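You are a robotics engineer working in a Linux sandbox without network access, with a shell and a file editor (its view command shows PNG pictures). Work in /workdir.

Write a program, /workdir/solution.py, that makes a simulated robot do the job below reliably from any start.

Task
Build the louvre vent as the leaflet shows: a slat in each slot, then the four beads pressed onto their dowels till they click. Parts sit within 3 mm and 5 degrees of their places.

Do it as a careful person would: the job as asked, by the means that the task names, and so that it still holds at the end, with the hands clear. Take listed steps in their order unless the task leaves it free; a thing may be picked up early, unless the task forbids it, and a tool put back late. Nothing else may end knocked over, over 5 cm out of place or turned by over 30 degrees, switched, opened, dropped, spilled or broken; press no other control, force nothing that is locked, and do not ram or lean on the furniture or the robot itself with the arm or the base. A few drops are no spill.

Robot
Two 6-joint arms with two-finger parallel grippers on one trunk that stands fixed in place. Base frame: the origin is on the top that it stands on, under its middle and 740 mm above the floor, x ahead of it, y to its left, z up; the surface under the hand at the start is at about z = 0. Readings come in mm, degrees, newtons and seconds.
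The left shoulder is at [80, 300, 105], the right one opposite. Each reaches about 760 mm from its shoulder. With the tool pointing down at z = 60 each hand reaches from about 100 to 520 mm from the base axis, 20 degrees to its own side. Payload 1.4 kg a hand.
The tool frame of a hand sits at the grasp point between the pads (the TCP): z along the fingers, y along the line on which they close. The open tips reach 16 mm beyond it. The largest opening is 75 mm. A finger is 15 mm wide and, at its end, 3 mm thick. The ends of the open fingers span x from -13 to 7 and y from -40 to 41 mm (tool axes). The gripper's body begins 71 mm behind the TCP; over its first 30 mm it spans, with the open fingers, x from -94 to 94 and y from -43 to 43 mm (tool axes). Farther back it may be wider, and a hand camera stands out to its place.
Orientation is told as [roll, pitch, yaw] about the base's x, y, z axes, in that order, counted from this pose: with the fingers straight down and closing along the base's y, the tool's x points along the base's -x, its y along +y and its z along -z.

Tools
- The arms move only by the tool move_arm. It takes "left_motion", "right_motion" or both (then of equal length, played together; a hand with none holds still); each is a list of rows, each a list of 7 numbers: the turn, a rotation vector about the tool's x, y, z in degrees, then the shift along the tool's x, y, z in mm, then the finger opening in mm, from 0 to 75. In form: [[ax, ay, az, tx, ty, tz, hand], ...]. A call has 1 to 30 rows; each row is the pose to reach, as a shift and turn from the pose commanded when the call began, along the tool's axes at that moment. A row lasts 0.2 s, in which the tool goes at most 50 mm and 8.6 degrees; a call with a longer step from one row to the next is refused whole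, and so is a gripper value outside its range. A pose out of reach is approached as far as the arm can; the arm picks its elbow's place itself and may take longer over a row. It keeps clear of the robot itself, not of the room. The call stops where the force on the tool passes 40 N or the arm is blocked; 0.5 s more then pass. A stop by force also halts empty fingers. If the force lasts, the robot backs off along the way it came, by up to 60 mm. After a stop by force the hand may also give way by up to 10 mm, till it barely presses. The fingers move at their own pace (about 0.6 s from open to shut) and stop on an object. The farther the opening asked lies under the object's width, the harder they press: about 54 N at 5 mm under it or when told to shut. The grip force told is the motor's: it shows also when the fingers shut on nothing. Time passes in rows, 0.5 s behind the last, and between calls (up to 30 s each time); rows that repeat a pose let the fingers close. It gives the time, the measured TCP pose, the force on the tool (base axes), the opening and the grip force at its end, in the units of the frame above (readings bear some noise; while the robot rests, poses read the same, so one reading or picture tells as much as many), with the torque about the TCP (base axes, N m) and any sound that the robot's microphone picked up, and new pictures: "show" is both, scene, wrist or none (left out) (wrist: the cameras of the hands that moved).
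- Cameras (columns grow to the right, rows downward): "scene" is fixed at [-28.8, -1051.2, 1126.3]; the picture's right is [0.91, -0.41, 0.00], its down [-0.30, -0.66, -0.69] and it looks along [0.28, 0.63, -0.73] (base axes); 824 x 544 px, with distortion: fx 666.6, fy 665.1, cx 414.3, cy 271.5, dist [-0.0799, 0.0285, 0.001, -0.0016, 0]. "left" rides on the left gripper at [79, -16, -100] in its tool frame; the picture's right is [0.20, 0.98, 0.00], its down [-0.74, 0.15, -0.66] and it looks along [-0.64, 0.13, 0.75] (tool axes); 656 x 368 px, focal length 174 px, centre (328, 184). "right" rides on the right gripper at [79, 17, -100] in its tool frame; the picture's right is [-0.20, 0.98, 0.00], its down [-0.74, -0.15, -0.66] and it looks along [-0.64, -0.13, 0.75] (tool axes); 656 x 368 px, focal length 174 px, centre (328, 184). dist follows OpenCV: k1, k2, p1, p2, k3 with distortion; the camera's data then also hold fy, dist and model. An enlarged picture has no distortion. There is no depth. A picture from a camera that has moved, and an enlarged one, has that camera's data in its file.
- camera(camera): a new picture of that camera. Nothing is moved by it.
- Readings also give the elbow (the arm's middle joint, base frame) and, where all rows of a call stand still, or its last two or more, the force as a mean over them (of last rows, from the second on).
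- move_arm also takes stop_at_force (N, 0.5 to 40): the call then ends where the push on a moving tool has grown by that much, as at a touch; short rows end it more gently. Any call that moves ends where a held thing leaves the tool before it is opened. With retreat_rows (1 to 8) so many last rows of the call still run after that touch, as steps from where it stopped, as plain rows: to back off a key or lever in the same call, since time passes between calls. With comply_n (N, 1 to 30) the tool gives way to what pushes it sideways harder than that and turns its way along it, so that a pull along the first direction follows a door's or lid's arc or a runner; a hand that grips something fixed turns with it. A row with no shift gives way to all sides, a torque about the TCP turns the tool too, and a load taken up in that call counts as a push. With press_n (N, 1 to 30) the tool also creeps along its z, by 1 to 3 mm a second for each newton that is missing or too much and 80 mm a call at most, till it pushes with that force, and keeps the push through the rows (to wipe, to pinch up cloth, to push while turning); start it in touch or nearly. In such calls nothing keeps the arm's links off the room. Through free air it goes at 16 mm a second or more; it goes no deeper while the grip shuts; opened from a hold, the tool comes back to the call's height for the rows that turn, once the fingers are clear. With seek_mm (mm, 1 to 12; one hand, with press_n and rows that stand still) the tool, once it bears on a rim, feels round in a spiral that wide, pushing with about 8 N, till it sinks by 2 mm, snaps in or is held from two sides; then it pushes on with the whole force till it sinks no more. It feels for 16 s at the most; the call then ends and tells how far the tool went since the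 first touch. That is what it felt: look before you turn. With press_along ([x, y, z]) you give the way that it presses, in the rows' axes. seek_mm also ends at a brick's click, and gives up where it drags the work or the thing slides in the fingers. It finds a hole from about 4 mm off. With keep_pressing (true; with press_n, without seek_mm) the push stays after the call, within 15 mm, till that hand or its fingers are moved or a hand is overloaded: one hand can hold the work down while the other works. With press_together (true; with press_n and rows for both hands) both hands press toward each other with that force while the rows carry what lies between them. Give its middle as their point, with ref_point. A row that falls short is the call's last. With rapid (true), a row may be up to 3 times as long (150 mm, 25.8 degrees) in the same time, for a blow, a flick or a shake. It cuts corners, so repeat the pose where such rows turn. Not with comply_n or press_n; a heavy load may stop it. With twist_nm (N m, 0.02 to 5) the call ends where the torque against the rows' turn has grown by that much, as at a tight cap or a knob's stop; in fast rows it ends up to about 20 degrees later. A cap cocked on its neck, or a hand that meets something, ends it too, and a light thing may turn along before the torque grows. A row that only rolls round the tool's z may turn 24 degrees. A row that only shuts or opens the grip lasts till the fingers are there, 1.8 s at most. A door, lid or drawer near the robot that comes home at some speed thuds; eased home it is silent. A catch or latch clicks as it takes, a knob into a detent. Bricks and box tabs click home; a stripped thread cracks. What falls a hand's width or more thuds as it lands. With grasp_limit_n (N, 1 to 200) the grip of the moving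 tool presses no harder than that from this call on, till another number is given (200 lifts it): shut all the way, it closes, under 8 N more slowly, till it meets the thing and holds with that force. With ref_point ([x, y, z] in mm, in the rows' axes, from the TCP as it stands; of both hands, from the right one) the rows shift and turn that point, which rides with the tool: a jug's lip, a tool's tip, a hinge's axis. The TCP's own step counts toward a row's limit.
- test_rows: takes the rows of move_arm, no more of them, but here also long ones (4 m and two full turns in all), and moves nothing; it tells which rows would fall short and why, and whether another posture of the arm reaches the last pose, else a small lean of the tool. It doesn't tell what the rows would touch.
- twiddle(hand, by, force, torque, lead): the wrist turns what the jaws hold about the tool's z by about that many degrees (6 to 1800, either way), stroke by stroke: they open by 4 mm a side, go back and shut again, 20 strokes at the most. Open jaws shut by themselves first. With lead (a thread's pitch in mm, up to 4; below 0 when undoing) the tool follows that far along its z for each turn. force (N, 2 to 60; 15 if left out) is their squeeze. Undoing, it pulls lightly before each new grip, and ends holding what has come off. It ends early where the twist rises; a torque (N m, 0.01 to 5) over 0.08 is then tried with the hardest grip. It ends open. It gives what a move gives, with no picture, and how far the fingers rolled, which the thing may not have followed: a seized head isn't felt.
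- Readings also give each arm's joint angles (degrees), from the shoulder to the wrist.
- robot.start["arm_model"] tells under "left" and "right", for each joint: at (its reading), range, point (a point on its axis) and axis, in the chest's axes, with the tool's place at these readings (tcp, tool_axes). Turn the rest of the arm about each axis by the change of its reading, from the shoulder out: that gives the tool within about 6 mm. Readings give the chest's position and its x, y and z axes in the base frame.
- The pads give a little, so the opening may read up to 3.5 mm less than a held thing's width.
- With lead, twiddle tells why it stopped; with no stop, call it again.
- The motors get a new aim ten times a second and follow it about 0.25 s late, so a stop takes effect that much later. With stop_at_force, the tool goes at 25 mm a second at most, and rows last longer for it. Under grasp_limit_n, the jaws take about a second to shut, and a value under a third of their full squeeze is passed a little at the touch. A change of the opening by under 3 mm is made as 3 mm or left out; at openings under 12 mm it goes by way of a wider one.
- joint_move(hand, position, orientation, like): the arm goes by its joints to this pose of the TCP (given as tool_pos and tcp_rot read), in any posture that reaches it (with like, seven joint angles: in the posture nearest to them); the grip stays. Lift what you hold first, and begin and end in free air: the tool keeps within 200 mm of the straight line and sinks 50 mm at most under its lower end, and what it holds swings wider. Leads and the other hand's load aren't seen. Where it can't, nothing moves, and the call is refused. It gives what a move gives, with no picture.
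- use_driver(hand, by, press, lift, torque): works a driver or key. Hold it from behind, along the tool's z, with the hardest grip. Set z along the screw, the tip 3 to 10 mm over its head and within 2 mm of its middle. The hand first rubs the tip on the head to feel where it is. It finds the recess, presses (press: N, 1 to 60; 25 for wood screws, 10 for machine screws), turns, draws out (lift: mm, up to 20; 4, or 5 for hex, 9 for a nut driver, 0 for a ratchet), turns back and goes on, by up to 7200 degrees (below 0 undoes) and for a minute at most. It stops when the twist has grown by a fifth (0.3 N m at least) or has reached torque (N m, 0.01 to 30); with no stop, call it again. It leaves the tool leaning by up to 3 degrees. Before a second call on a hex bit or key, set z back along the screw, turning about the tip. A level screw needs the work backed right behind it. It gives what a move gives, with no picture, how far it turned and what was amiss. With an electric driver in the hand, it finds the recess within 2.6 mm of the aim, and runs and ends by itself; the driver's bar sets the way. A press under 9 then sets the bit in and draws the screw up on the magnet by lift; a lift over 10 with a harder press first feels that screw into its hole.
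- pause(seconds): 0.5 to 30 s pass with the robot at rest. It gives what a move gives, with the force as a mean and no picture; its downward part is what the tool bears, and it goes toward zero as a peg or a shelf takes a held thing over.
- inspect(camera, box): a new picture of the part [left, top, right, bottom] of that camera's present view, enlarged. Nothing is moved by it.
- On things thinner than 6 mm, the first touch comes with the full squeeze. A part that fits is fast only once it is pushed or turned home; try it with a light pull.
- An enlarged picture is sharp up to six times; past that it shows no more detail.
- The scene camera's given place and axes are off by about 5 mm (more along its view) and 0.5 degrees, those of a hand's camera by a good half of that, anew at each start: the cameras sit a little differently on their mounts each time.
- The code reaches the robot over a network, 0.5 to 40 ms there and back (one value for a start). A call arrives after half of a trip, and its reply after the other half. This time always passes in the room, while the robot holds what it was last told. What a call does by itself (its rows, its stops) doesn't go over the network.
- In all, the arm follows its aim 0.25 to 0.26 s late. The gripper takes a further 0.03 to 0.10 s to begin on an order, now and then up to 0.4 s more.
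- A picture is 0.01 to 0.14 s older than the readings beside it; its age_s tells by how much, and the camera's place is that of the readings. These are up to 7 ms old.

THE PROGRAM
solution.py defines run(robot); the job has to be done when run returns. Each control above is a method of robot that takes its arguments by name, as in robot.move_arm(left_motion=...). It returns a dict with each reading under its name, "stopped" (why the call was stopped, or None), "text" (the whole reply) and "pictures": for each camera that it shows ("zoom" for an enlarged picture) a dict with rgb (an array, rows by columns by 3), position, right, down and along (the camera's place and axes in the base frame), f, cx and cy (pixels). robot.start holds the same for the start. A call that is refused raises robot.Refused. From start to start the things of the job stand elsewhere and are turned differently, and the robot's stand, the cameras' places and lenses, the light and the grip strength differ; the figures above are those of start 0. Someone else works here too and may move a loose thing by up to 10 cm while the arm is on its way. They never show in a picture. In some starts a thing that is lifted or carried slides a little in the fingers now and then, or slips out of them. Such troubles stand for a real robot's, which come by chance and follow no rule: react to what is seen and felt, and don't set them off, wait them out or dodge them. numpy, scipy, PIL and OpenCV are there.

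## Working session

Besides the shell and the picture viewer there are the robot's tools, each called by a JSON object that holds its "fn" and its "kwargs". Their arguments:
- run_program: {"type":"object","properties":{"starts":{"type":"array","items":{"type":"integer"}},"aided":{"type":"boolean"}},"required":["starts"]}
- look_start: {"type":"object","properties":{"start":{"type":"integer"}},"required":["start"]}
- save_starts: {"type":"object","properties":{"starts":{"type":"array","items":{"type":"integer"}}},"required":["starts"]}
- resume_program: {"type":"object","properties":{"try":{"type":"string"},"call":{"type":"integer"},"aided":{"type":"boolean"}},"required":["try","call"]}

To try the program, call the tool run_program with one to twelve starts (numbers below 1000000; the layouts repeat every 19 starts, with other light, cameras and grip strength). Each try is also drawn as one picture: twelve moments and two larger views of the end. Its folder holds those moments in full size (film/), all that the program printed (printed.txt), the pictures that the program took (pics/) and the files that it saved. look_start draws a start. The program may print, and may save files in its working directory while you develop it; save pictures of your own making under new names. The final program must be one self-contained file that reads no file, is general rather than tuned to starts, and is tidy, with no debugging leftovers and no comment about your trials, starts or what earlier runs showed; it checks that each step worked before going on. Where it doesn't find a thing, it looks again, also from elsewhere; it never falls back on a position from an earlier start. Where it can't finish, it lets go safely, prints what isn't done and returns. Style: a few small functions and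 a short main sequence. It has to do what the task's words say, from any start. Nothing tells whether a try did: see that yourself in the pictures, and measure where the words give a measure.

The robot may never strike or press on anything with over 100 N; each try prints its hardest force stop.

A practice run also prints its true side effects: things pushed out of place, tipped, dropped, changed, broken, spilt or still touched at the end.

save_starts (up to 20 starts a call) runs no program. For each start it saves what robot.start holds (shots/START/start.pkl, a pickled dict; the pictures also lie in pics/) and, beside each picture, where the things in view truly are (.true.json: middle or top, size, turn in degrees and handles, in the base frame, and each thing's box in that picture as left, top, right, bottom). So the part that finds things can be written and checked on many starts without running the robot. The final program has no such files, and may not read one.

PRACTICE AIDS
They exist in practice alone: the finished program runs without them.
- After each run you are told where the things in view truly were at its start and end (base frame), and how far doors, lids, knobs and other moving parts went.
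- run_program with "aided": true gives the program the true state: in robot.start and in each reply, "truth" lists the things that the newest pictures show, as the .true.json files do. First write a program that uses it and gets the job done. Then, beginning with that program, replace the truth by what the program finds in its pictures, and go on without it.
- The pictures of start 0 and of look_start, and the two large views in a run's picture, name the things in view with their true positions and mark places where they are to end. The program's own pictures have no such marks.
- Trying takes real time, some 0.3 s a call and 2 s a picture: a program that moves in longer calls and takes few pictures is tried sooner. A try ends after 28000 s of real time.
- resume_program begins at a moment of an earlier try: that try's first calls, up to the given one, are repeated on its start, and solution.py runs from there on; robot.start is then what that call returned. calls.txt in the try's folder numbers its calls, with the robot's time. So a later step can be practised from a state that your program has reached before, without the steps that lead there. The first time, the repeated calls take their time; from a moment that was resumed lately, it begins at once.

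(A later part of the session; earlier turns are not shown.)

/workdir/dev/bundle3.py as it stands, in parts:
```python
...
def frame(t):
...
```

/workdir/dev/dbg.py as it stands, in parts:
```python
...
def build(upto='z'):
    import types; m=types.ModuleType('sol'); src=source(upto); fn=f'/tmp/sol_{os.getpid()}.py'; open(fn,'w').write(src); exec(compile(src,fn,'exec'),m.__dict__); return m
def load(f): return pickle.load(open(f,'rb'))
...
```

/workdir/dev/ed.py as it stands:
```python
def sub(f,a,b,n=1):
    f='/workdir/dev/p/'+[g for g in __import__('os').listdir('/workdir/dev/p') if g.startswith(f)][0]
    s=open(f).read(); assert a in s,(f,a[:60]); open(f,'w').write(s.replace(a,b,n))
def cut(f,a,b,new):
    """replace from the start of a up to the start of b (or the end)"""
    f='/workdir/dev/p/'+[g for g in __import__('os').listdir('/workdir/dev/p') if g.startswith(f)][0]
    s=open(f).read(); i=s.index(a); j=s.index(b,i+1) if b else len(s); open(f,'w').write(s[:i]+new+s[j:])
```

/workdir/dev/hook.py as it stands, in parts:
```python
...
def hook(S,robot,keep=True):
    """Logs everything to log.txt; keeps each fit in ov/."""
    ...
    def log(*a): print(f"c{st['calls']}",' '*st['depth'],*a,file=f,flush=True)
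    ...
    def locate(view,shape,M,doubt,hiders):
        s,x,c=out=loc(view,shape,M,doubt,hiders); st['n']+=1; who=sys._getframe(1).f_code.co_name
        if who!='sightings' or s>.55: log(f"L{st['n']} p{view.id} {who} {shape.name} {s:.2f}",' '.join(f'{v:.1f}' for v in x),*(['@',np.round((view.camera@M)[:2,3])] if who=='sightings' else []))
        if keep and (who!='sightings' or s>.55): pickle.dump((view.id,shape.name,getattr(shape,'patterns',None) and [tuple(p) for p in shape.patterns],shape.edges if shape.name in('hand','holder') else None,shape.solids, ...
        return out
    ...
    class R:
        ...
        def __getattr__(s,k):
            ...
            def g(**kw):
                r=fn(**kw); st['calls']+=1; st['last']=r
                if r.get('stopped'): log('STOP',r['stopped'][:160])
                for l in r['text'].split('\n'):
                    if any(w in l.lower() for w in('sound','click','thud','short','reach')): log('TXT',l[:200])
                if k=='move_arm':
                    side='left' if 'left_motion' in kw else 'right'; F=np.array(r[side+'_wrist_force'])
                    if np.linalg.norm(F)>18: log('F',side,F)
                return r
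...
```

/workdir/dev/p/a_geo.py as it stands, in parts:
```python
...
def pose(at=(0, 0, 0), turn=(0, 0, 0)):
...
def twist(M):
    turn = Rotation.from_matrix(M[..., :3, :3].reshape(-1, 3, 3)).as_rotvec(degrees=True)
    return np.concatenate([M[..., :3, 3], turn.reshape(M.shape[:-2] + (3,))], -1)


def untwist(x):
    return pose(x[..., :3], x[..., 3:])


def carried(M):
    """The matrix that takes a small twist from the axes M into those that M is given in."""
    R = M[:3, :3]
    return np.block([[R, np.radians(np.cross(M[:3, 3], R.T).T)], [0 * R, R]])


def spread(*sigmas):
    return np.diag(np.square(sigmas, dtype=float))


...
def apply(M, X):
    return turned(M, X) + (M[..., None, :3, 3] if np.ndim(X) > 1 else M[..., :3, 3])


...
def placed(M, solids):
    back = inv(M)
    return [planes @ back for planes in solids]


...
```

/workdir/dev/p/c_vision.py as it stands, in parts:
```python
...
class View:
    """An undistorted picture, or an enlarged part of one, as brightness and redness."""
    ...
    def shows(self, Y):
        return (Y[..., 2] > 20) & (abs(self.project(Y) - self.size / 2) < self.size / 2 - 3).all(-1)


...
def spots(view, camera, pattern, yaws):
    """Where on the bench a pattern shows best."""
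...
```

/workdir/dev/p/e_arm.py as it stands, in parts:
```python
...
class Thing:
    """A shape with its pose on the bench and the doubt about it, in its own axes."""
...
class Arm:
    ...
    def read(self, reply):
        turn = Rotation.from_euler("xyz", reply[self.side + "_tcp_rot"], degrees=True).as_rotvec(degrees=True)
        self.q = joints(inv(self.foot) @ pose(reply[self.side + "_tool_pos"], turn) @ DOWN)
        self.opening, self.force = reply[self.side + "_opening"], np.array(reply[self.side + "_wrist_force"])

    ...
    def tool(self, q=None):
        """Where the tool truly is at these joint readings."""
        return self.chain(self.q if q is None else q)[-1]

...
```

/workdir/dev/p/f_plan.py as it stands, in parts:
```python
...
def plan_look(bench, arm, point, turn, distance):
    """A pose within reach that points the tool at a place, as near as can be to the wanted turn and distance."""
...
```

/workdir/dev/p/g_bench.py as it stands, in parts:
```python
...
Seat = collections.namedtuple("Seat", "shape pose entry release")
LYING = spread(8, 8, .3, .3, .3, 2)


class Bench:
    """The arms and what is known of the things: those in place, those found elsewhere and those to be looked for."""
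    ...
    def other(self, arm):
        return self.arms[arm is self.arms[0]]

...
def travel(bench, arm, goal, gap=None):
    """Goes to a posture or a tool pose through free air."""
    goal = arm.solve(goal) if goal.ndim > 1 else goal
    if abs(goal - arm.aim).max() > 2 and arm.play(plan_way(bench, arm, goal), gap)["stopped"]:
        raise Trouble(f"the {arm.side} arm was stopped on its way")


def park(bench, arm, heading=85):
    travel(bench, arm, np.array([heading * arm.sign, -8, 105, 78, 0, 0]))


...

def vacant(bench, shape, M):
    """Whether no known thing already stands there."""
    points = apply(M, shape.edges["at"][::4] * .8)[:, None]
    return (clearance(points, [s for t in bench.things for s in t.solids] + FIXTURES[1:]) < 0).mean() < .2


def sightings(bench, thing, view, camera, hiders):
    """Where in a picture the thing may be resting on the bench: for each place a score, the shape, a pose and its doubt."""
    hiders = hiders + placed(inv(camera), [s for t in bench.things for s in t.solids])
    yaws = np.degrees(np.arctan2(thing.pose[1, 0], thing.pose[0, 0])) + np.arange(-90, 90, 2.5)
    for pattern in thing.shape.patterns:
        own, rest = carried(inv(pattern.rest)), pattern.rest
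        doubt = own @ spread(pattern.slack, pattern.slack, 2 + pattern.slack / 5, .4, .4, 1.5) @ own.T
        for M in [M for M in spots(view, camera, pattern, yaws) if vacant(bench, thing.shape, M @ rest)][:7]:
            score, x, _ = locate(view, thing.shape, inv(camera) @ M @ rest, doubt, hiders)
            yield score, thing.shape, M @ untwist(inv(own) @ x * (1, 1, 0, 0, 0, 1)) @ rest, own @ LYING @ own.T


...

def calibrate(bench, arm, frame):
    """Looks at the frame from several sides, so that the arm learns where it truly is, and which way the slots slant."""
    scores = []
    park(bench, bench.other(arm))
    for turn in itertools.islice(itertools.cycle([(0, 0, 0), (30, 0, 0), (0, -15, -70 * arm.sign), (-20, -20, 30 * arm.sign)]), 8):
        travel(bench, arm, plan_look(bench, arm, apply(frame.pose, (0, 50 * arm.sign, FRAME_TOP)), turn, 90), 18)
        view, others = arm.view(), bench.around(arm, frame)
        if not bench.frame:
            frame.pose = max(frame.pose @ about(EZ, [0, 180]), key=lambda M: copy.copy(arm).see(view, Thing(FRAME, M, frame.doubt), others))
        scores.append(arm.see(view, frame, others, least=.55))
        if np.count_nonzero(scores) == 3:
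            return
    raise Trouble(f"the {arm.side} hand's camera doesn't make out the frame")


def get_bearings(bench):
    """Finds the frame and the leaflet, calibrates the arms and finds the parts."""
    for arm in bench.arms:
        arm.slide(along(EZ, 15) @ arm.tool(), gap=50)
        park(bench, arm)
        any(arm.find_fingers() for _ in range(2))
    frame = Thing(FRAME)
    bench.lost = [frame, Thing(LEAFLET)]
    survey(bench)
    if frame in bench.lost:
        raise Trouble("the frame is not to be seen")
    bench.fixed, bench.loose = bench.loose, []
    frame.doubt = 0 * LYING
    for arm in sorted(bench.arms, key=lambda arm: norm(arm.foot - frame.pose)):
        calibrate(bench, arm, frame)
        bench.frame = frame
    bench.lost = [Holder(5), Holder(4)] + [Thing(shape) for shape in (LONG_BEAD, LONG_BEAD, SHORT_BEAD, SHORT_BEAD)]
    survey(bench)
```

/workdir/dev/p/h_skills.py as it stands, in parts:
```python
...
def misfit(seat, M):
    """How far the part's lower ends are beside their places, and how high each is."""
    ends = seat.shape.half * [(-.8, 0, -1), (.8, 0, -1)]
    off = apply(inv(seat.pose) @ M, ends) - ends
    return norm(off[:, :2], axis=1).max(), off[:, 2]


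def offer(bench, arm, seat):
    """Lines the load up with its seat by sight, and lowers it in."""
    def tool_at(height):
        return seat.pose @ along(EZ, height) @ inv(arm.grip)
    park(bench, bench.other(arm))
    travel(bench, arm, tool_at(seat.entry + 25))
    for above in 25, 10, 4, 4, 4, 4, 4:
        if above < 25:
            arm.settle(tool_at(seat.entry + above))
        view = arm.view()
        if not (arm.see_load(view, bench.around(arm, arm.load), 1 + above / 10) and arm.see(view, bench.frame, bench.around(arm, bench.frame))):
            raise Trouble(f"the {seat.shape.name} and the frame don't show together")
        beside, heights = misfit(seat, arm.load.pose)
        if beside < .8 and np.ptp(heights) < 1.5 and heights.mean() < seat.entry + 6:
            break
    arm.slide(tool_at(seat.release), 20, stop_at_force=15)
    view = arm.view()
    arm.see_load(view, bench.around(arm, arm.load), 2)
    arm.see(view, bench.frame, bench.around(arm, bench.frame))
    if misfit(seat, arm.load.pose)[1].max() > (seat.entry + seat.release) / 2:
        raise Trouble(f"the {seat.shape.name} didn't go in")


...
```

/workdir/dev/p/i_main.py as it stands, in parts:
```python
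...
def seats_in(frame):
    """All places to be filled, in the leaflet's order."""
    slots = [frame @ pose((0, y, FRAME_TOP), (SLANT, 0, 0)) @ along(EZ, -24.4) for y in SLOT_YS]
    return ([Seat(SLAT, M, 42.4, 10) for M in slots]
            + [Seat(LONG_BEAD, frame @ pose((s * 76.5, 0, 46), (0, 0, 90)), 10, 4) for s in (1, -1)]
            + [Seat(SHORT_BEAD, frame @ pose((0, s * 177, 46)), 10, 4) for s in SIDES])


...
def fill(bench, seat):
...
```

View /workdir/v/a.png

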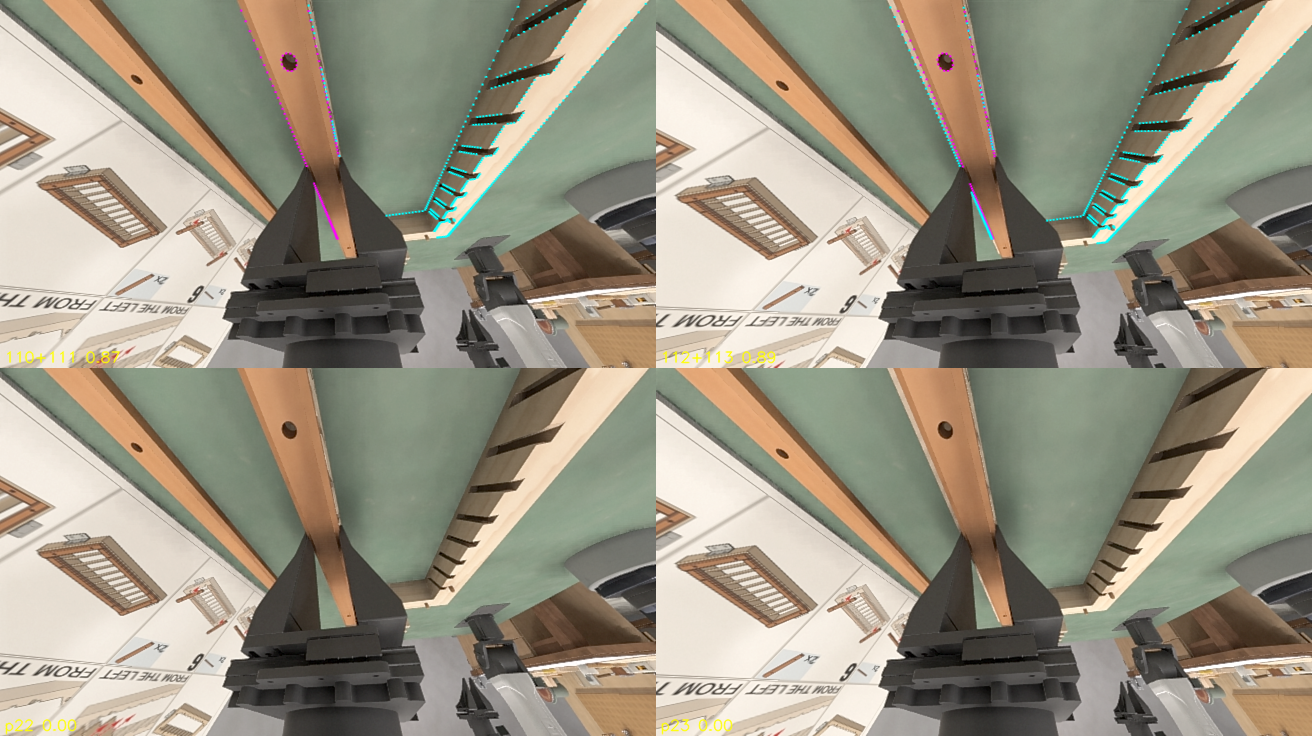

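```bash
cd /workdir/dev && python3 - <<'E'
from ed import *
cut('g','def park(','def vacant','''def park(bench, arm):
    travel(bench, arm, np.array([85 * arm.sign, -8, 105, 78, 0, 0]))


def look_at(bench, arm, point, turn=(0, 0, 0), distance=90):
    park(bench, bench.other(arm))
    travel(bench, arm, plan_look(bench, arm, point, turn, distance), 18)


def outlooks(bench):
    """Pictures of the bench from ever other sides, each with its camera's pose."""
    def scene():
        view = View(bench.robot.inspect(camera="scene", box=[0, 0, 824, 544])["pictures"]["zoom"])
        return view, view.camera
    for arm in bench.arms:
        park(bench, arm)
    yield scene()
    for x, y in LOOKOUTS:
        arm = bench.arms[y < 0]
        look_at(bench, arm, (x, y, 0), (0, 0, 0), 190)
        yield scene()
        if bench.frame:
            yield arm.view(), arm.tool() @ arm.eye


''')
sub('g','LYING = spread(8, 8, .3, .3, .3, 2)\n','''LYING = spread(8, 8, .3, .3, .3, 2)
LOOKOUTS = [(x, s * y) for x, y in ((280, 120), (480, 120), (280, 420), (480, 400), (250, 620)) for s in SIDES]
''')
cut('g','def sightings(','def calibrate','''def sightings(bench, thing, view, camera):
    """Where in a picture the thing may be resting on the bench: for each place a score, a pose and its doubt."""
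    hiders = placed(inv(camera), [s for t in bench.things for s in t.solids])
    yaws = np.degrees(np.arctan2(thing.pose[1, 0], thing.pose[0, 0])) + np.arange(-90, 90, 2.5)
    for pattern in thing.shape.patterns:
        own, rest = carried(inv(pattern.rest)), pattern.rest
        doubt = own @ spread(pattern.slack, pattern.slack, 2 + pattern.slack / 5, .4, .4, 1.5) @ own.T
        for M in [M for M in spots(view, camera, pattern, yaws) if vacant(bench, thing.shape, M @ rest)][:7]:
            score, x, _ = locate(view, thing.shape, inv(camera) @ M @ rest, doubt, hiders)
            M = M @ untwist(inv(own) @ x * (1, 1, 0, 0, 0, 1)) @ rest
            yield score * view.shows(apply(inv(camera) @ M, thing.shape.edges["at"])).mean(), M, own @ LYING @ own.T


def survey(bench, clear=.83):
    """Looks for each lost thing in one picture after the other, till it shows clearly."""
    for thing, pictures in zip(list(bench.lost), itertools.tee(outlooks(bench), len(bench.lost))):
        best = (.55,)
        for picture in pictures:
            best = max([best, *sightings(bench, thing, *picture)], key=lambda sighting: sighting[0])
            if best[0] > clear:
                break
        if best[1:]:
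            thing.pose, thing.doubt = best[1:]
            bench.lost.remove(thing)
            bench.loose.append(thing)


''')
sub('g','''    bench.lost = [frame, Thing(LEAFLET)]
    survey(bench)''','''    bench.lost = [Thing(LEAFLET), frame]
    survey(bench, .72)''')
sub('g','''    park(bench, bench.other(arm))
    for turn in itertools''','''    for turn in itertools''')
sub('g','travel(bench, arm, plan_look(bench, arm, apply(frame.pose, (0, 50 * arm.sign, FRAME_TOP)), turn, 90), 18)','look_at(bench, arm, apply(frame.pose, (0, 50 * arm.sign, FRAME_TOP)), turn)')
sub('g','''        scores.append(arm.see(view, frame, others, least=.55))
''','''        scores.append(arm.see(view, frame, others, least=.6))
        bench.frame = frame if any(scores) else bench.frame
''')
sub('g','''        calibrate(bench, arm, frame)
        bench.frame = frame
''','''        calibrate(bench, arm, frame)
''')
sub('h','''    if misfit(seat, arm.load.pose)[1].max() > (seat.entry + seat.release) / 2:''','''    beside, heights = misfit(seat, arm.load.pose)
    if beside > 2 or heights.mean() > (seat.entry + seat.release) / 2 + 1:''')
E
python3 - <<'E'
s=open('/workdir/dev/hook.py').read()
s=s.replace("if who!='sightings' or s>.55: log(","if who!='sightings' or s>.7: log(").replace("(who!='sightings' or s>.55)","(who!='sightings' or s>.7)")
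s=s.replace("if any(w in l.lower() for w in('sound','click','thud','short','reach'))","if any(w in l.lower() for w in('sound','click','thud','short','reach','hear'))")
open('/workdir/dev/hook.py','w').write(s)
E
cat > exp4.py <<'E'
import os; os.environ['OMP_NUM_THREADS']='1'
import sys; sys.path.insert(0,'/workdir/dev')
from hook import *
cv2.setNumThreads(1)
S=build()
def run(robot):
    R,st=hook(S,robot)
    try:
        b=S.Bench(R); S.get_bearings(b); S.log([(t.shape.name,np.round(S.twist(t.pose)[[0,1,5]]).tolist()) for t in b.things],[t.shape.name for t in b.lost])
        seats=S.seats_in(b.frame.pose)
        for k in eval(open('/workdir/dev/seats.txt').read()): S.fill(b,seats[k])
    except Exception as e:
        if not isinstance(e,S.Trouble): S.log(traceback.format_exc()[-900:])
        print('FAIL',e)
    print(st['calls'],round(time.time()-st['t0']))
E
```

```text
(no output)
```

{"fn": "run_program", "kwargs": {"starts": [0,2]}}

```text
start 0: the program ran to its end; ended at 246 s after 102 calls; force stops 0; side effects: none; picture: runs/011_start0/film.png
truly, at the start (base frame, mm): louvre slat middle [365.0, 315.0, 28.0], turned -91.0 degrees; louvre slat middle [364.0, 273.0, 28.0], turned -91.0 degrees; louvre slat middle [364.0, 231.0, 28.0], turned -91.0 degrees; louvre slat middle [363.0, 189.0, 28.0], turned -91.0 degrees; louvre slat middle [362.0, 147.0, 28.0], turned -91.0 degrees; louvre slat middle [217.0, -371.0, 28.0], turned -110.0 degrees; louvre slat middle [203.0, -411.0, 28.0], turned -110.0 degrees; louvre slat middle [189.0, -450.0, 28.0], turned -110.0 degrees; louvre slat middle [175.0, -490.0, 28.0], turned -110.0 degrees; long bead middle [481.0, -157.0, 6.0], turned -88.0 degrees; short bead middle [595.0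, 226.0, 6.0], turned 28.0 degrees; long bead middle [533.0, -150.0, 6.0], turned -90.0 degrees; short bead middle [507.0, -510.0, 6.0], turned -51.0 degrees; slat holder middle [364.0, 231.0, 11.0], turned -91.0 degrees; slat holder middle [196.0, -430.0, 11.0], turned -110.0 degrees
truly, at the end (base frame, mm): louvre slat middle [365.0, 315.0, 28.0], turned -91.0 degrees; louvre slat middle [364.0, 273.0, 28.0], turned -91.0 degrees; louvre slat middle [364.0, 231.0, 28.0], turned -91.0 degrees; louvre slat middle [363.0, 189.0, 28.0], turned -91.0 degrees; louvre slat middle [362.0, 147.0, 28.0], turned -91.0 degrees; louvre slat middle [217.0, -371.0, 28.0], turned -110.0 degrees; louvre slat middle [203.0, -411.0, 28.0], turned -110.0 degrees; louvre slat middle [189.0, -450.0, 28.0], turned -110.0 degrees; louvre slat middle [175.0, -490.0, 28.0], turned -110.0 degrees; long bead middle [412.0, -150.0, 47.0], turned -90.0 degrees; short bead middle [595.0, 226.0, 6.0], turned 28.0 degrees; long bead middle [533.0, -150.0, 6.0], turned -90.0 degrees; short bead middle [335.0, -327.0, 47.0], turned -90.0 degrees; slat holder middle [196.0, -430.0, 11.0], turned -110.0 degrees; leaflet middle [666.0, -142.0, 133.0], turned -88.0 degrees; slat holder middle [364.0, 231.0, 11.0], turned -91.0 degrees
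102 180

start 2: the program ran to its end; ended at 415 s after 146 calls; force stops 0; side effects: none; picture: runs/011_start2/film.png
truly, at the start (base frame, mm): louvre slat middle [256.0, 434.0, 28.0], turned -101.0 degrees; louvre slat middle [248.0, 393.0, 28.0], turned -101.0 degrees; louvre slat middle [240.0, 351.0, 28.0], turned -101.0 degrees; louvre slat middle [232.0, 310.0, 28.0], turned -101.0 degrees; louvre slat middle [224.0, 269.0, 28.0], turned -101.0 degrees; louvre slat middle [302.0, -302.0, 28.0], turned -126.0 degrees; louvre slat middle [278.0, -335.0, 28.0], turned -126.0 degrees; louvre slat middle [253.0, -369.0, 28.0], turned -126.0 degrees; louvre slat middle [228.0, -403.0, 28.0], turned -126.0 degrees; long bead middle [431.0, -56.0, 6.0], turned -90.0 degrees; short bead middle [389.0, 539.0, 6.0], turned -72.0 degrees; long bead middle [478.0, -14.0, 6.0], turned -88.0 degrees; short bead middle [515.0, -343.0, 6.0], turned 61.0 degrees; slat holder middle [265.0, -352.0, 11.0], turned -126.0 degrees; slat holder middle [240.0, 351.0, 11.0], turned -101.0 degrees; leaflet middle [618.0, -1.0, 133.0], turned -89.0 degrees
truly, at the end (base frame, mm): louvre slat middle [256.0, 434.0, 28.0], turned -101.0 degrees; louvre slat middle [248.0, 393.0, 28.0], turned -101.0 degrees; louvre slat middle [240.0, 351.0, 28.0], turned -101.0 degrees; louvre slat middle [232.0, 310.0, 28.0], turned -101.0 degrees; louvre slat middle [224.0, 269.0, 28.0], turned -101.0 degrees; louvre slat middle [302.0, -302.0, 28.0], turned -126.0 degrees; louvre slat middle [278.0, -335.0, 28.0], turned -126.0 degrees; louvre slat middle [253.0, -369.0, 28.0], turned -126.0 degrees; louvre slat middle [228.0, -403.0, 28.0], turned -126.0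 degrees; long bead middle [362.0, 0.0, 47.0], turned -90.0 degrees; short bead middle [389.0, 539.0, 6.0], turned -72.0 degrees; long bead middle [478.0, -14.0, 6.0], turned -88.0 degrees; short bead middle [285.0, -177.0, 47.0], turned 90.0 degrees; slat holder middle [265.0, -352.0, 11.0], turned -126.0 degrees; slat holder middle [240.0, 351.0, 11.0], turned -101.0 degrees; leaflet middle [618.0, -1.0, 133.0], turned -89.0 degrees
146 320
```

```bash
cd /workdir/runs; sed -n '/fill seat/,$p' 011_start0/log.txt | grep -v ' L[0-9]' | cut -c1-160; echo; grep -E 'sightings|press|TXT|STOP| F ' 011_start2/log.txt | cut -c1-150; tail -5 011_start0/calls.txt | cut -c1-300
```

```text
c29  > fill seat long bead@[399, -142, 46] t73
c29   > take seat long bead@[399, -142, 46] t73
c29    = plan_pick right long bead@[468, -150, 6] long bead@[468, -150, 6] [-45, 0, 21, -179, 0, 16]
c32    = plan_pick right long bead@[469, -150, 6] long bead@[469, -150, 6] [-45, 0, 21, -179, 0, 16]
c43   > deliver right seat long bead@[399, -142, 46] t93
c43    > offer right seat long bead@[399, -142, 46] t93
c45     = misfit 2.09 [36.8, 37.3]
c48     = misfit 1.64 [20.5, 20.7]
c50     = misfit 0.86 [14.0, 14.1]
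c52     = misfit 0.41 [13.7, 14.0]
c54     = misfit 0.42 [3.4, 6.5]
c56   > press [399, -262, 52, 0, 0, 90] 30 t110
c61    STOP stopped in row 16 (right hand): the force on the tool changed by as much as was asked; the commanded pose now lies on the row's line, as far along a
c62   > press [399, -22, 52, 0, 0, 90] 30 t121
c68    F right [-8.2  2.8 26.3]
c69  > fill seat short bead@[322, -319, 46] t133
c69   > take seat short bead@[322, -319, 46] t133
c69    = plan_pick right short bead@[493, -504, 6] short bead@[493, -504, 6] [-1, 0, 14, 0, -160, 0]
c71    = plan_pick right short bead@[494, -505, 6] short bead@[494, -505, 6] [-1, 0, 14, 0, -160, 0]
c81   > deliver right seat short bead@[322, -319, 46] t148
c81    > offer right seat short bead@[322, -319, 46] t148
c83     = misfit 2.57 [35.5, 34.7]
c85     = misfit 0.71 [19.2, 19.4]
c87     = misfit 0.61 [13.5, 13.5]
c89     = misfit 0.23 [3.4, 3.0]
c91   > press [267, -319, 52, 0, 0, 0] 30 t163
c95    STOP stopped in row 13 (right hand): the force on the tool changed by as much as was asked; the commanded pose now lies on the row's line, as far along a
c96   > press [377, -319, 52, 0, 0, 0] 30 t170
c101    STOP stopped in row 16 (right hand): the force on the tool changed by as much as was asked; the commanded pose now lies on the row's line, as far along 

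c7   L3 p5 sightings leaflet 0.86 146.5 -31.3 12.5 0.8 -0.3 1.5 @ [386.  36.]
c7   L4 p5 sightings leaflet 0.86 146.5 4.7 12.5 0.8 -0.3 1.5 @ [386.   0.]
c7   L5 p5 sightings leaflet 0.86 146.3 52.5 12.7 0.8 -0.3 1.5 @ [386. -48.]
c7   L6 p5 sightings leaflet 0.87 -11.8 -3.9 12.0 0.8 -0.3 1.5 @ [545.   9.]
c7   L7 p5 sightings leaflet 0.87 92.7 1.8 12.3 0.8 -0.3 1.5 @ [440.   3.]
c7   L8 p5 sightings leaflet 0.86 146.4 31.6 12.6 0.8 -0.3 1.5 @ [386. -27.]
c7   L9 p5 sightings leaflet 0.87 92.8 -43.1 12.2 0.8 -0.3 1.5 @ [440.  48.]
c7   L10 p5 sightings frame 0.76 -1.0 -2.1 4.2 0.5 -0.7 0.2 @ [299.  12.]
c7   L11 p5 sightings frame 0.80 -4.2 10.9 10.3 0.6 -0.6 0.3 @ [299.  -6.]
c26   L25 p12 sightings holder 0.85 3.2 -0.7 2.1 0.2 0.0 -0.7 @ [251. 369.]
c26   L27 p12 sightings holder 0.75 1.4 -0.0 1.7 0.2 -0.0 -0.7 @ [245. 327.]
c26   L32 p12 sightings holder 0.90 18.5 0.9 6.2 0.2 0.1 -0.7 @ [233. 366.]
c26   L33 p12 sightings holder 0.83 -2.1 4.5 4.6 0.1 -0.0 -0.7 @ [254. 360.]
c29   L51 p13 sightings holder 0.87 -0.2 -0.0 2.5 0.2 0.0 -1.2 @ [ 278. -348.]
c29   L58 p13 sightings holder 0.87 -2.1 2.2 2.7 0.2 -0.0 1.2 @ [ 278. -351.]
c29   L66 p12 sightings long bead 0.83 2.5 1.0 -0.2 -0.0 0.1 -0.9 @ [497.   0.]
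c30   L79 p14 sightings long bead 0.73 2.7 1.1 0.4 -0.0 -0.0 -0.1 @ [486.  -5.]
c35   L87 p15 sightings long bead 0.83 2.6 1.1 -0.2 -0.0 0.1 -0.9 @ [497.   0.]
c36   L94 p16 sightings long bead 0.74 1.1 -3.8 -3.1 0.0 -0.2 0.8 @ [451. -60.]
c41   L108 p18 sightings long bead 0.89 -0.6 4.5 -4.4 -0.0 -0.3 -0.5 @ [486. -12.]
c41   L142 p16 sightings long bead 0.74 1.0 -3.7 -3.2 0.0 -0.2 0.8 @ [451. -60.]
c46   L170 p20 sightings long bead 0.82 0.0 2.3 -4.3 -0.0 0.3 0.7 @ [435. -58.]
c51   L184 p22 sightings long bead 0.71 -0.7 -2.8 -3.0 -0.0 -0.0 -0.0 @ [441. -73.]
c55   L201 p24 sightings long bead 0.85 0.8 -3.8 -3.6 -0.0 0.0 -0.0 @ [438. -48.]
c59   L217 p26 sightings long bead 0.79 -3.8 -3.4 -1.2 -0.0 -0.1 1.1 @ [447. -68.]
c71   L261 p12 sightings short bead 0.80 -1.3 2.1 0.5 -0.0 -0.1 0.7 @ [ 533. -339.]
c71   L262 p12 sightings short bead 0.73 -0.2 1.4 0.8 -0.0 -0.0 0.7 @ [410. 564.]
c71   L265 p13 sightings short bead 0.82 -1.3 2.2 0.5 -0.0 -0.1 0.7 @ [ 533. -339.]
c71   L266 p13 sightings short bead 0.74 -0.3 1.4 0.8 -0.0 -0.1 0.7 @ [410. 564.]
c71   L277 p15 sightings short bead 0.80 -1.3 2.1 0.5 -0.0 -0.1 0.7 @ [ 533. -339.]
c71   L278 p16 sightings short bead 0.78 -1.5 -0.1 -1.1 0.0 -0.2 0.8 @ [392. 549.]
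c71   L279 p16 sightings short bead 0.80 -1.9 -2.0 -1.9 0.0 -0.0 0.9 @ [ 540. -350.]
c71   L284 p17 sightings short bead 0.82 -1.3 2.2 0.5 -0.0 -0.1 0.7 @ [ 533. -339.]
c71   L285 p17 sightings short bead 0.73 -0.2 1.4 0.8 -0.0 -0.1 0.7 @ [410. 564.]
c71   L289 p18 sightings short bead 0.90 -0.6 -0.2 -0.8 0.0 0.1 0.8 @ [ 524. -339.]
c71   L293 p12 sightings short bead 0.73 -0.2 1.4 0.8 -0.0 -0.0 0.7 @ [410. 564.]
c71   L296 p13 sightings short bead 0.75 -0.3 1.4 0.8 -0.0 -0.1 0.7 @ [410. 564.]
c71   L307 p16 sightings short bead 0.78 -1.5 -0.1 -1.1 0.0 -0.2 0.8 @ [392. 549.]
c71   L311 p17 sightings short bead 0.73 -0.2 1.4 0.8 -0.0 -0.1 0.7 @ [410. 564.]
c71   L318 p19 sightings short bead 0.72 -0.3 1.5 0.9 -0.0 -0.0 0.5 @ [410. 564.]
c71   L327 p21 sightings short bead 0.73 -0.2 1.4 0.8 -0.0 -0.1 0.7 @ [410. 564.]
c71   L339 p23 sightings short bead 0.72 -0.2 1.5 0.8 -0.0 -0.0 0.6 @ [410. 564.]
c71   L343 p24 sightings short bead 0.86 -1.0 0.9 -0.6 0.0 -0.1 1.1 @ [395. 546.]
c94   > press [372, -115, 52, 0, 0, 90] 30 t248
c99    STOP stopped in row 17 (right hand): the force on the tool changed by as much as was asked; the commanded pose now lies on the row's line, as f
c100   > press [371, 125, 52, 0, 0, 90] 30 t258
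c109    STOP stopped in row 16 (left hand): the force on the tool changed by as much as was asked; the commanded pose now lies on the row's line, as f
c135   > press [241, -172, 52, 0, 0, 0] 30 t303
c139    STOP stopped in row 12 (right hand): the force on the tool changed by as much as was asked; the commanded pose now lies on the row's line, as 
c140   > press [351, -172, 52, 0, 0, 0] 30 t310
c145    STOP stopped in row 14 (right hand): the force on the tool changed by as much as was asked; the commanded pose now lies on the row's line, as 
98 235.0 s inspect
99 238.3 s move_arm
100 241.4 s move_arm
101 245.1 s move_arm
102 246.2 s move_arm
```

```bash
cd /workdir; sed -n 88,97p runs/011_start0/calls.txt | cut -c1-100; grep -n "c9[0-9]" runs/011_start0/log.txt | cut -c1-330; cat > solution.py <<'E'
import numpy as np
def show(r,tag):
    print(tag, r['right_tool_pos'], r['right_tcp_rot'], r['right_wrist_force'], r.get('right_mean force'), (r['stopped'] or '')[:60])
    for l in r['text'].split('\n'):
        if not l.startswith(('left_','right_','time_s','chest')): print('    |',l[:260])
    for t in r.get('truth',[]):
        if t['name']=='short bead' and t['centre'][2]>20: print('    T',{k:v for k,v in t.items() if k!='box'})
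def run(robot):
    show(robot.start,'start')
    row=lambda z:[0,0,0,0,0,z,0]
    r=robot.move_arm(right_motion=[row(z) for z in np.linspace(1,11,6).tolist()],show='scene'); show(r,'touch')
    for k in range(4):
        r=robot.move_arm(right_motion=[row(z) for z in (1,2,3,4,5,5,5)],show='scene'); show(r,f'push{k}')
    r=robot.move_arm(right_motion=[row(-10),row(-30)],show='scene'); show(r,'up')
E
```

```text
88 216.4 s move_arm
89 216.4 s inspect
90 218.0 s move_arm
91 219.2 s move_arm
92 221.8 s move_arm
93 221.8 s inspect
94 225.1 s move_arm
95 228.3 s move_arm
96 229.4 s move_arm
97 235.0 s move_arm
86:c91   > press [267, -319, 52, 0, 0, 0] 30 t163
87:c93    L115 p31 see frame 0.87 -2.4 -1.4 -0.8 -0.2 0.2 0.2
88:c95    STOP stopped in row 13 (right hand): the force on the tool changed by as much as was asked; the commanded pose now lies on the row's line, as far along as the tool g
89:c96   > press [377, -319, 52, 0, 0, 0] 30 t170
90:c98    L116 p32 see frame 0.94 0.1 -1.6 -0.4 -0.2 -0.0 0.1
```

{"fn": "resume_program", "kwargs": {"try": "011_start0", "call": 94, "aided": true}}

```text
start 0: the program ran to its end; ended at 235 s after 6 calls; force stops 1, the hardest at 41 N; side effects: none; picture: runs/012_start0/film.png
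truly, at the start (base frame, mm): louvre slat middle [365.0, 315.0, 28.0], turned -91.0 degrees; louvre slat middle [364.0, 273.0, 28.0], turned -91.0 degrees; louvre slat middle [364.0, 231.0, 28.0], turned -91.0 degrees; louvre slat middle [363.0, 189.0, 28.0], turned -91.0 degrees; louvre slat middle [362.0, 147.0, 28.0], turned -91.0 degrees; louvre slat middle [217.0, -371.0, 28.0], turned -110.0 degrees; louvre slat middle [203.0, -411.0, 28.0], turned -110.0 degrees; louvre slat middle [189.0, -450.0, 28.0], turned -110.0 degrees; louvre slat middle [175.0, -490.0, 28.0], turned -110.0 degrees; long bead middle [481.0, -157.0, 6.0], turned -88.0 degrees; short bead middle [595.0, 226.0, 6.0], turned 28.0 degrees; long bead middle [533.0, -150.0, 6.0], turned -90.0 degrees; short bead middle [507.0, -510.0, 6.0], turned -51.0 degrees; slat holder middle [364.0, 231.0, 11.0], turned -91.0 degrees; slat holder middle [196.0, -430.0, 11.0], turned -110.0 degrees
truly, at the end (base frame, mm): louvre slat middle [365.0, 315.0, 28.0], turned -91.0 degrees; louvre slat middle [364.0, 273.0, 28.0], turned -91.0 degrees; louvre slat middle [364.0, 231.0, 28.0], turned -91.0 degrees; louvre slat middle [363.0, 189.0, 28.0], turned -91.0 degrees; louvre slat middle [362.0, 147.0, 28.0], turned -91.0 degrees; louvre slat middle [217.0, -371.0, 28.0], turned -110.0 degrees; louvre slat middle [203.0, -411.0, 28.0], turned -110.0 degrees; louvre slat middle [189.0, -450.0, 28.0], turned -110.0 degrees; louvre slat middle [175.0, -490.0, 28.0], turned -110.0 degrees; long bead middle [412.0, -150.0, 47.0], turned -90.0 degrees; short bead middle [595.0, 226.0, 6.0], turned 28.0 degrees; long bead middle [533.0, -150.0, 6.0], turned -90.0 degrees; short bead middle [335.0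, -327.0, 47.0], turned -90.0 degrees; slat holder middle [196.0, -430.0, 11.0], turned -110.0 degrees; slat holder middle [364.0, 231.0, 11.0], turned -91.0 degrees; leaflet middle [666.0, -142.0, 133.0], turned -88.0 degrees
start [278.9, -327.7, 79.2] [-1.2, 0.5, -0.6] [3.1, 0.5, -0.3] None 
    | right joints allow a turn about the tool's z of: [130.0, -120.0]
    T {'name': 'short bead', 'centre': [335.0, -327.0, 47.0], 'size': [24.0, 177.0, 12.0], 'yaw': -90.0, 'tilt': 0, 'foot_top_z': [41.0, 53.0]}
touch [277.5, -328.1, 69.4] [-1.2, 0.5, -0.7] [-0.9, 0.5, 2.4] None 
    | right joints allow a turn about the tool's z of: [130.0, -120.0]
    T {'name': 'short bead', 'centre': [335.0, -327.0, 47.0], 'size': [24.0, 177.0, 12.0], 'yaw': -90.0, 'tilt': 0, 'foot_top_z': [41.0, 53.0]}
push0 [277.7, -328.2, 67.4] [-1.2, 0.5, -0.7] [3.2, 0.3, 14.6] [3.85, 0.5, 14.25] 
    | right joints allow a turn about the tool's z of: [130.0, -120.0]
    T {'name': 'short bead', 'centre': [335.0, -327.0, 47.0], 'size': [24.0, 177.0, 12.0], 'yaw': -90.0, 'tilt': 1, 'foot_top_z': [40.0, 54.0]}
push1 [275.4, -328.4, 65.5] [-1.2, 0.7, -0.8] [3.3, 0.8, 25.5] [3.66, 1.26, 25.34] 
    | right joints allow a turn about the tool's z of: [130.0, -120.0]
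    T {'name': 'short bead', 'centre': [335.0, -327.0, 47.0], 'size': [24.0, 177.0, 12.0], 'yaw': -90.0, 'tilt': 1, 'foot_top_z': [40.0, 54.0]}
push2 [275.1, -327.8, 62.9] [-1.2, 0.9, -0.7] [2.9, 1.6, 33.0] [3.43, 0.0, 32.82] 
    | right joints allow a turn about the tool's z of: [130.0, -120.0]
    T {'name': 'short bead', 'centre': [335.0, -327.0, 47.0], 'size': [24.0, 177.0, 12.0], 'yaw': -90.0, 'tilt': 1, 'foot_top_z': [40.0, 54.0]}
push3 [276.6, -328.5, 67.2] [-1.3, 0.1, -0.7] [1.2, 0.6, 17.4] None stopped in row 4 (right hand): the force on the tool passed 
    | right joints allow a turn about the tool's z of: [130.0, -120.0]
    | stops so far: 1, the hardest at 41 N
    | stopped in row 4 (right hand): the force on the tool passed its limit at 41 N (the readings are from after the stop); the commanded pose is now the measured one
    T {'name': 'short bead', 'centre': [335.0, -327.0, 47.0], 'size': [24.0, 177.0, 12.0], 'yaw': -90.0, 'tilt': 1, 'foot_top_z': [40.0, 54.0]}
up [278.8, -328.3, 90.4] [-1.3, 0.2, -0.6] [1.1, 0.0, -2.6] None 
    | right joints allow a turn about the tool's z of: [130.0, -120.0]
    | stops so far: 1, the hardest at 41 N
    T {'name': 'short bead', 'centre': [335.0, -327.0, 47.0], 'size': [24.0, 177.0, 12.0], 'yaw': -90.0, 'tilt': 0, 'foot_top_z': [41.0, 53.0]}
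```

```bash
cd /workdir; cat > solution.py <<'E'
import numpy as np
def show(r,tag):
    print(tag, r['right_tool_pos'], r.get('right_mean force') or r['right_wrist_force'], (r['stopped'] or '')[:60],[(t['centre'],t['tilt'],t['foot_top_z']) for t in r.get('truth',[]) if t['name']=='short bead' and t['centre'][2]>20],[k for k in r if not k.startswith(('left_','right_','time_s','chest','text','truth','pictures','stopped'))])
    for l in r['text'].split('\n'):
        if not l.startswith(('left_','right','time_s','chest','stops so')): print('    |',l[:260])
def run(robot):
    row=lambda z,x=0:[0,0,0,x,0,z,0]
    robot.move_arm(right_motion=[row(0,-28),row(0,-57)])
    r=robot.move_arm(right_motion=[row(z) for z in np.linspace(1,11,6).tolist()],show='scene'); show(r,'touch')
    for k in range(6):
        r=robot.move_arm(right_motion=[row(z) for z in (1,2,3,3,3)],show='scene'); show(r,f'push{k}')
    r=robot.move_arm(right_motion=[row(-10),row(-30)],show='scene'); show(r,'up')
E
```

```text
(no output)
```

{"fn": "resume_program", "kwargs": {"try": "011_start0", "call": 94, "aided": true}}

```text
start 0: the program ran to its end; ended at 238 s after 9 calls; force stops 0; side effects: none; picture: runs/013_start0/film.png
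truly, at the start (base frame, mm): louvre slat middle [365.0, 315.0, 28.0], turned -91.0 degrees; louvre slat middle [364.0, 273.0, 28.0], turned -91.0 degrees; louvre slat middle [364.0, 231.0, 28.0], turned -91.0 degrees; louvre slat middle [363.0, 189.0, 28.0], turned -91.0 degrees; louvre slat middle [362.0, 147.0, 28.0], turned -91.0 degrees; louvre slat middle [217.0, -371.0, 28.0], turned -110.0 degrees; louvre slat middle [203.0, -411.0, 28.0], turned -110.0 degrees; louvre slat middle [189.0, -450.0, 28.0], turned -110.0 degrees; louvre slat middle [175.0, -490.0, 28.0], turned -110.0 degrees; long bead middle [481.0, -157.0, 6.0], turned -88.0 degrees; short bead middle [595.0, 226.0, 6.0], turned 28.0 degrees; long bead middle [533.0, -150.0, 6.0], turned -90.0 degrees; short bead middle [507.0, -510.0, 6.0], turned -51.0 degrees; slat holder middle [364.0, 231.0, 11.0], turned -91.0 degrees; slat holder middle [196.0, -430.0, 11.0], turned -110.0 degrees
truly, at the end (base frame, mm): louvre slat middle [365.0, 315.0, 28.0], turned -91.0 degrees; louvre slat middle [364.0, 273.0, 28.0], turned -91.0 degrees; louvre slat middle [364.0, 231.0, 28.0], turned -91.0 degrees; louvre slat middle [363.0, 189.0, 28.0], turned -91.0 degrees; louvre slat middle [362.0, 147.0, 28.0], turned -91.0 degrees; louvre slat middle [217.0, -371.0, 28.0], turned -110.0 degrees; louvre slat middle [203.0, -411.0, 28.0], turned -110.0 degrees; louvre slat middle [189.0, -450.0, 28.0], turned -110.0 degrees; louvre slat middle [175.0, -490.0, 28.0], turned -110.0 degrees; long bead middle [412.0, -150.0, 47.0], turned -90.0 degrees; short bead middle [595.0, 226.0, 6.0], turned 28.0 degrees; long bead middle [533.0, -150.0, 6.0], turned -90.0 degrees; short bead middle [335.0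, -327.0, 46.0], turned -90.0 degrees; slat holder middle [196.0, -430.0, 11.0], turned -110.0 degrees; leaflet middle [666.0, -142.0, 133.0], turned -88.0 degrees; slat holder middle [364.0, 231.0, 11.0], turned -91.0 degrees
touch [334.5, -329.0, 69.1] [-0.2, 0.7, 2.1]  [([335.0, -327.0, 47.0], 0, [41.0, 53.0])] ["right joints allow a turn about the tool's z of"]
push0 [334.6, -329.6, 68.0] [2.12, -0.25, 9.81]  [([335.0, -327.0, 47.0], 0, [41.0, 54.0])] ["right joints allow a turn about the tool's z of"]
push1 [334.5, -329.2, 66.7] [4.29, -0.35, 14.45]  [([335.0, -327.0, 46.0], 0, [40.0, 52.0])] ["right joints allow a turn about the tool's z of", 'heard']
    | heard: snap
push2 [333.6, -329.4, 65.7] [3.64, 0.02, 22.0]  [([335.0, -327.0, 46.0], 0, [40.0, 52.0])] ["right joints allow a turn about the tool's z of"]
push3 [332.4, -329.1, 64.7] [1.61, -0.04, 24.45]  [([335.0, -327.0, 46.0], 0, [40.0, 52.0])] ["right joints allow a turn about the tool's z of"]
push4 [332.0, -329.0, 63.0] [4.66, -0.04, 29.09]  [([335.0, -327.0, 46.0], 0, [40.0, 52.0])] ["right joints allow a turn about the tool's z of"]
push5 [331.5, -329.6, 61.6] [5.11, -0.03, 32.42]  [([335.0, -327.0, 46.0], 0, [40.0, 52.0])] ["right joints allow a turn about the tool's z of"]
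up [338.3, -329.1, 77.4] [0.4, -0.6, -1.2]  [([335.0, -327.0, 46.0], 0, [40.0, 52.0])] ["right joints allow a turn about the tool's z of"]
```

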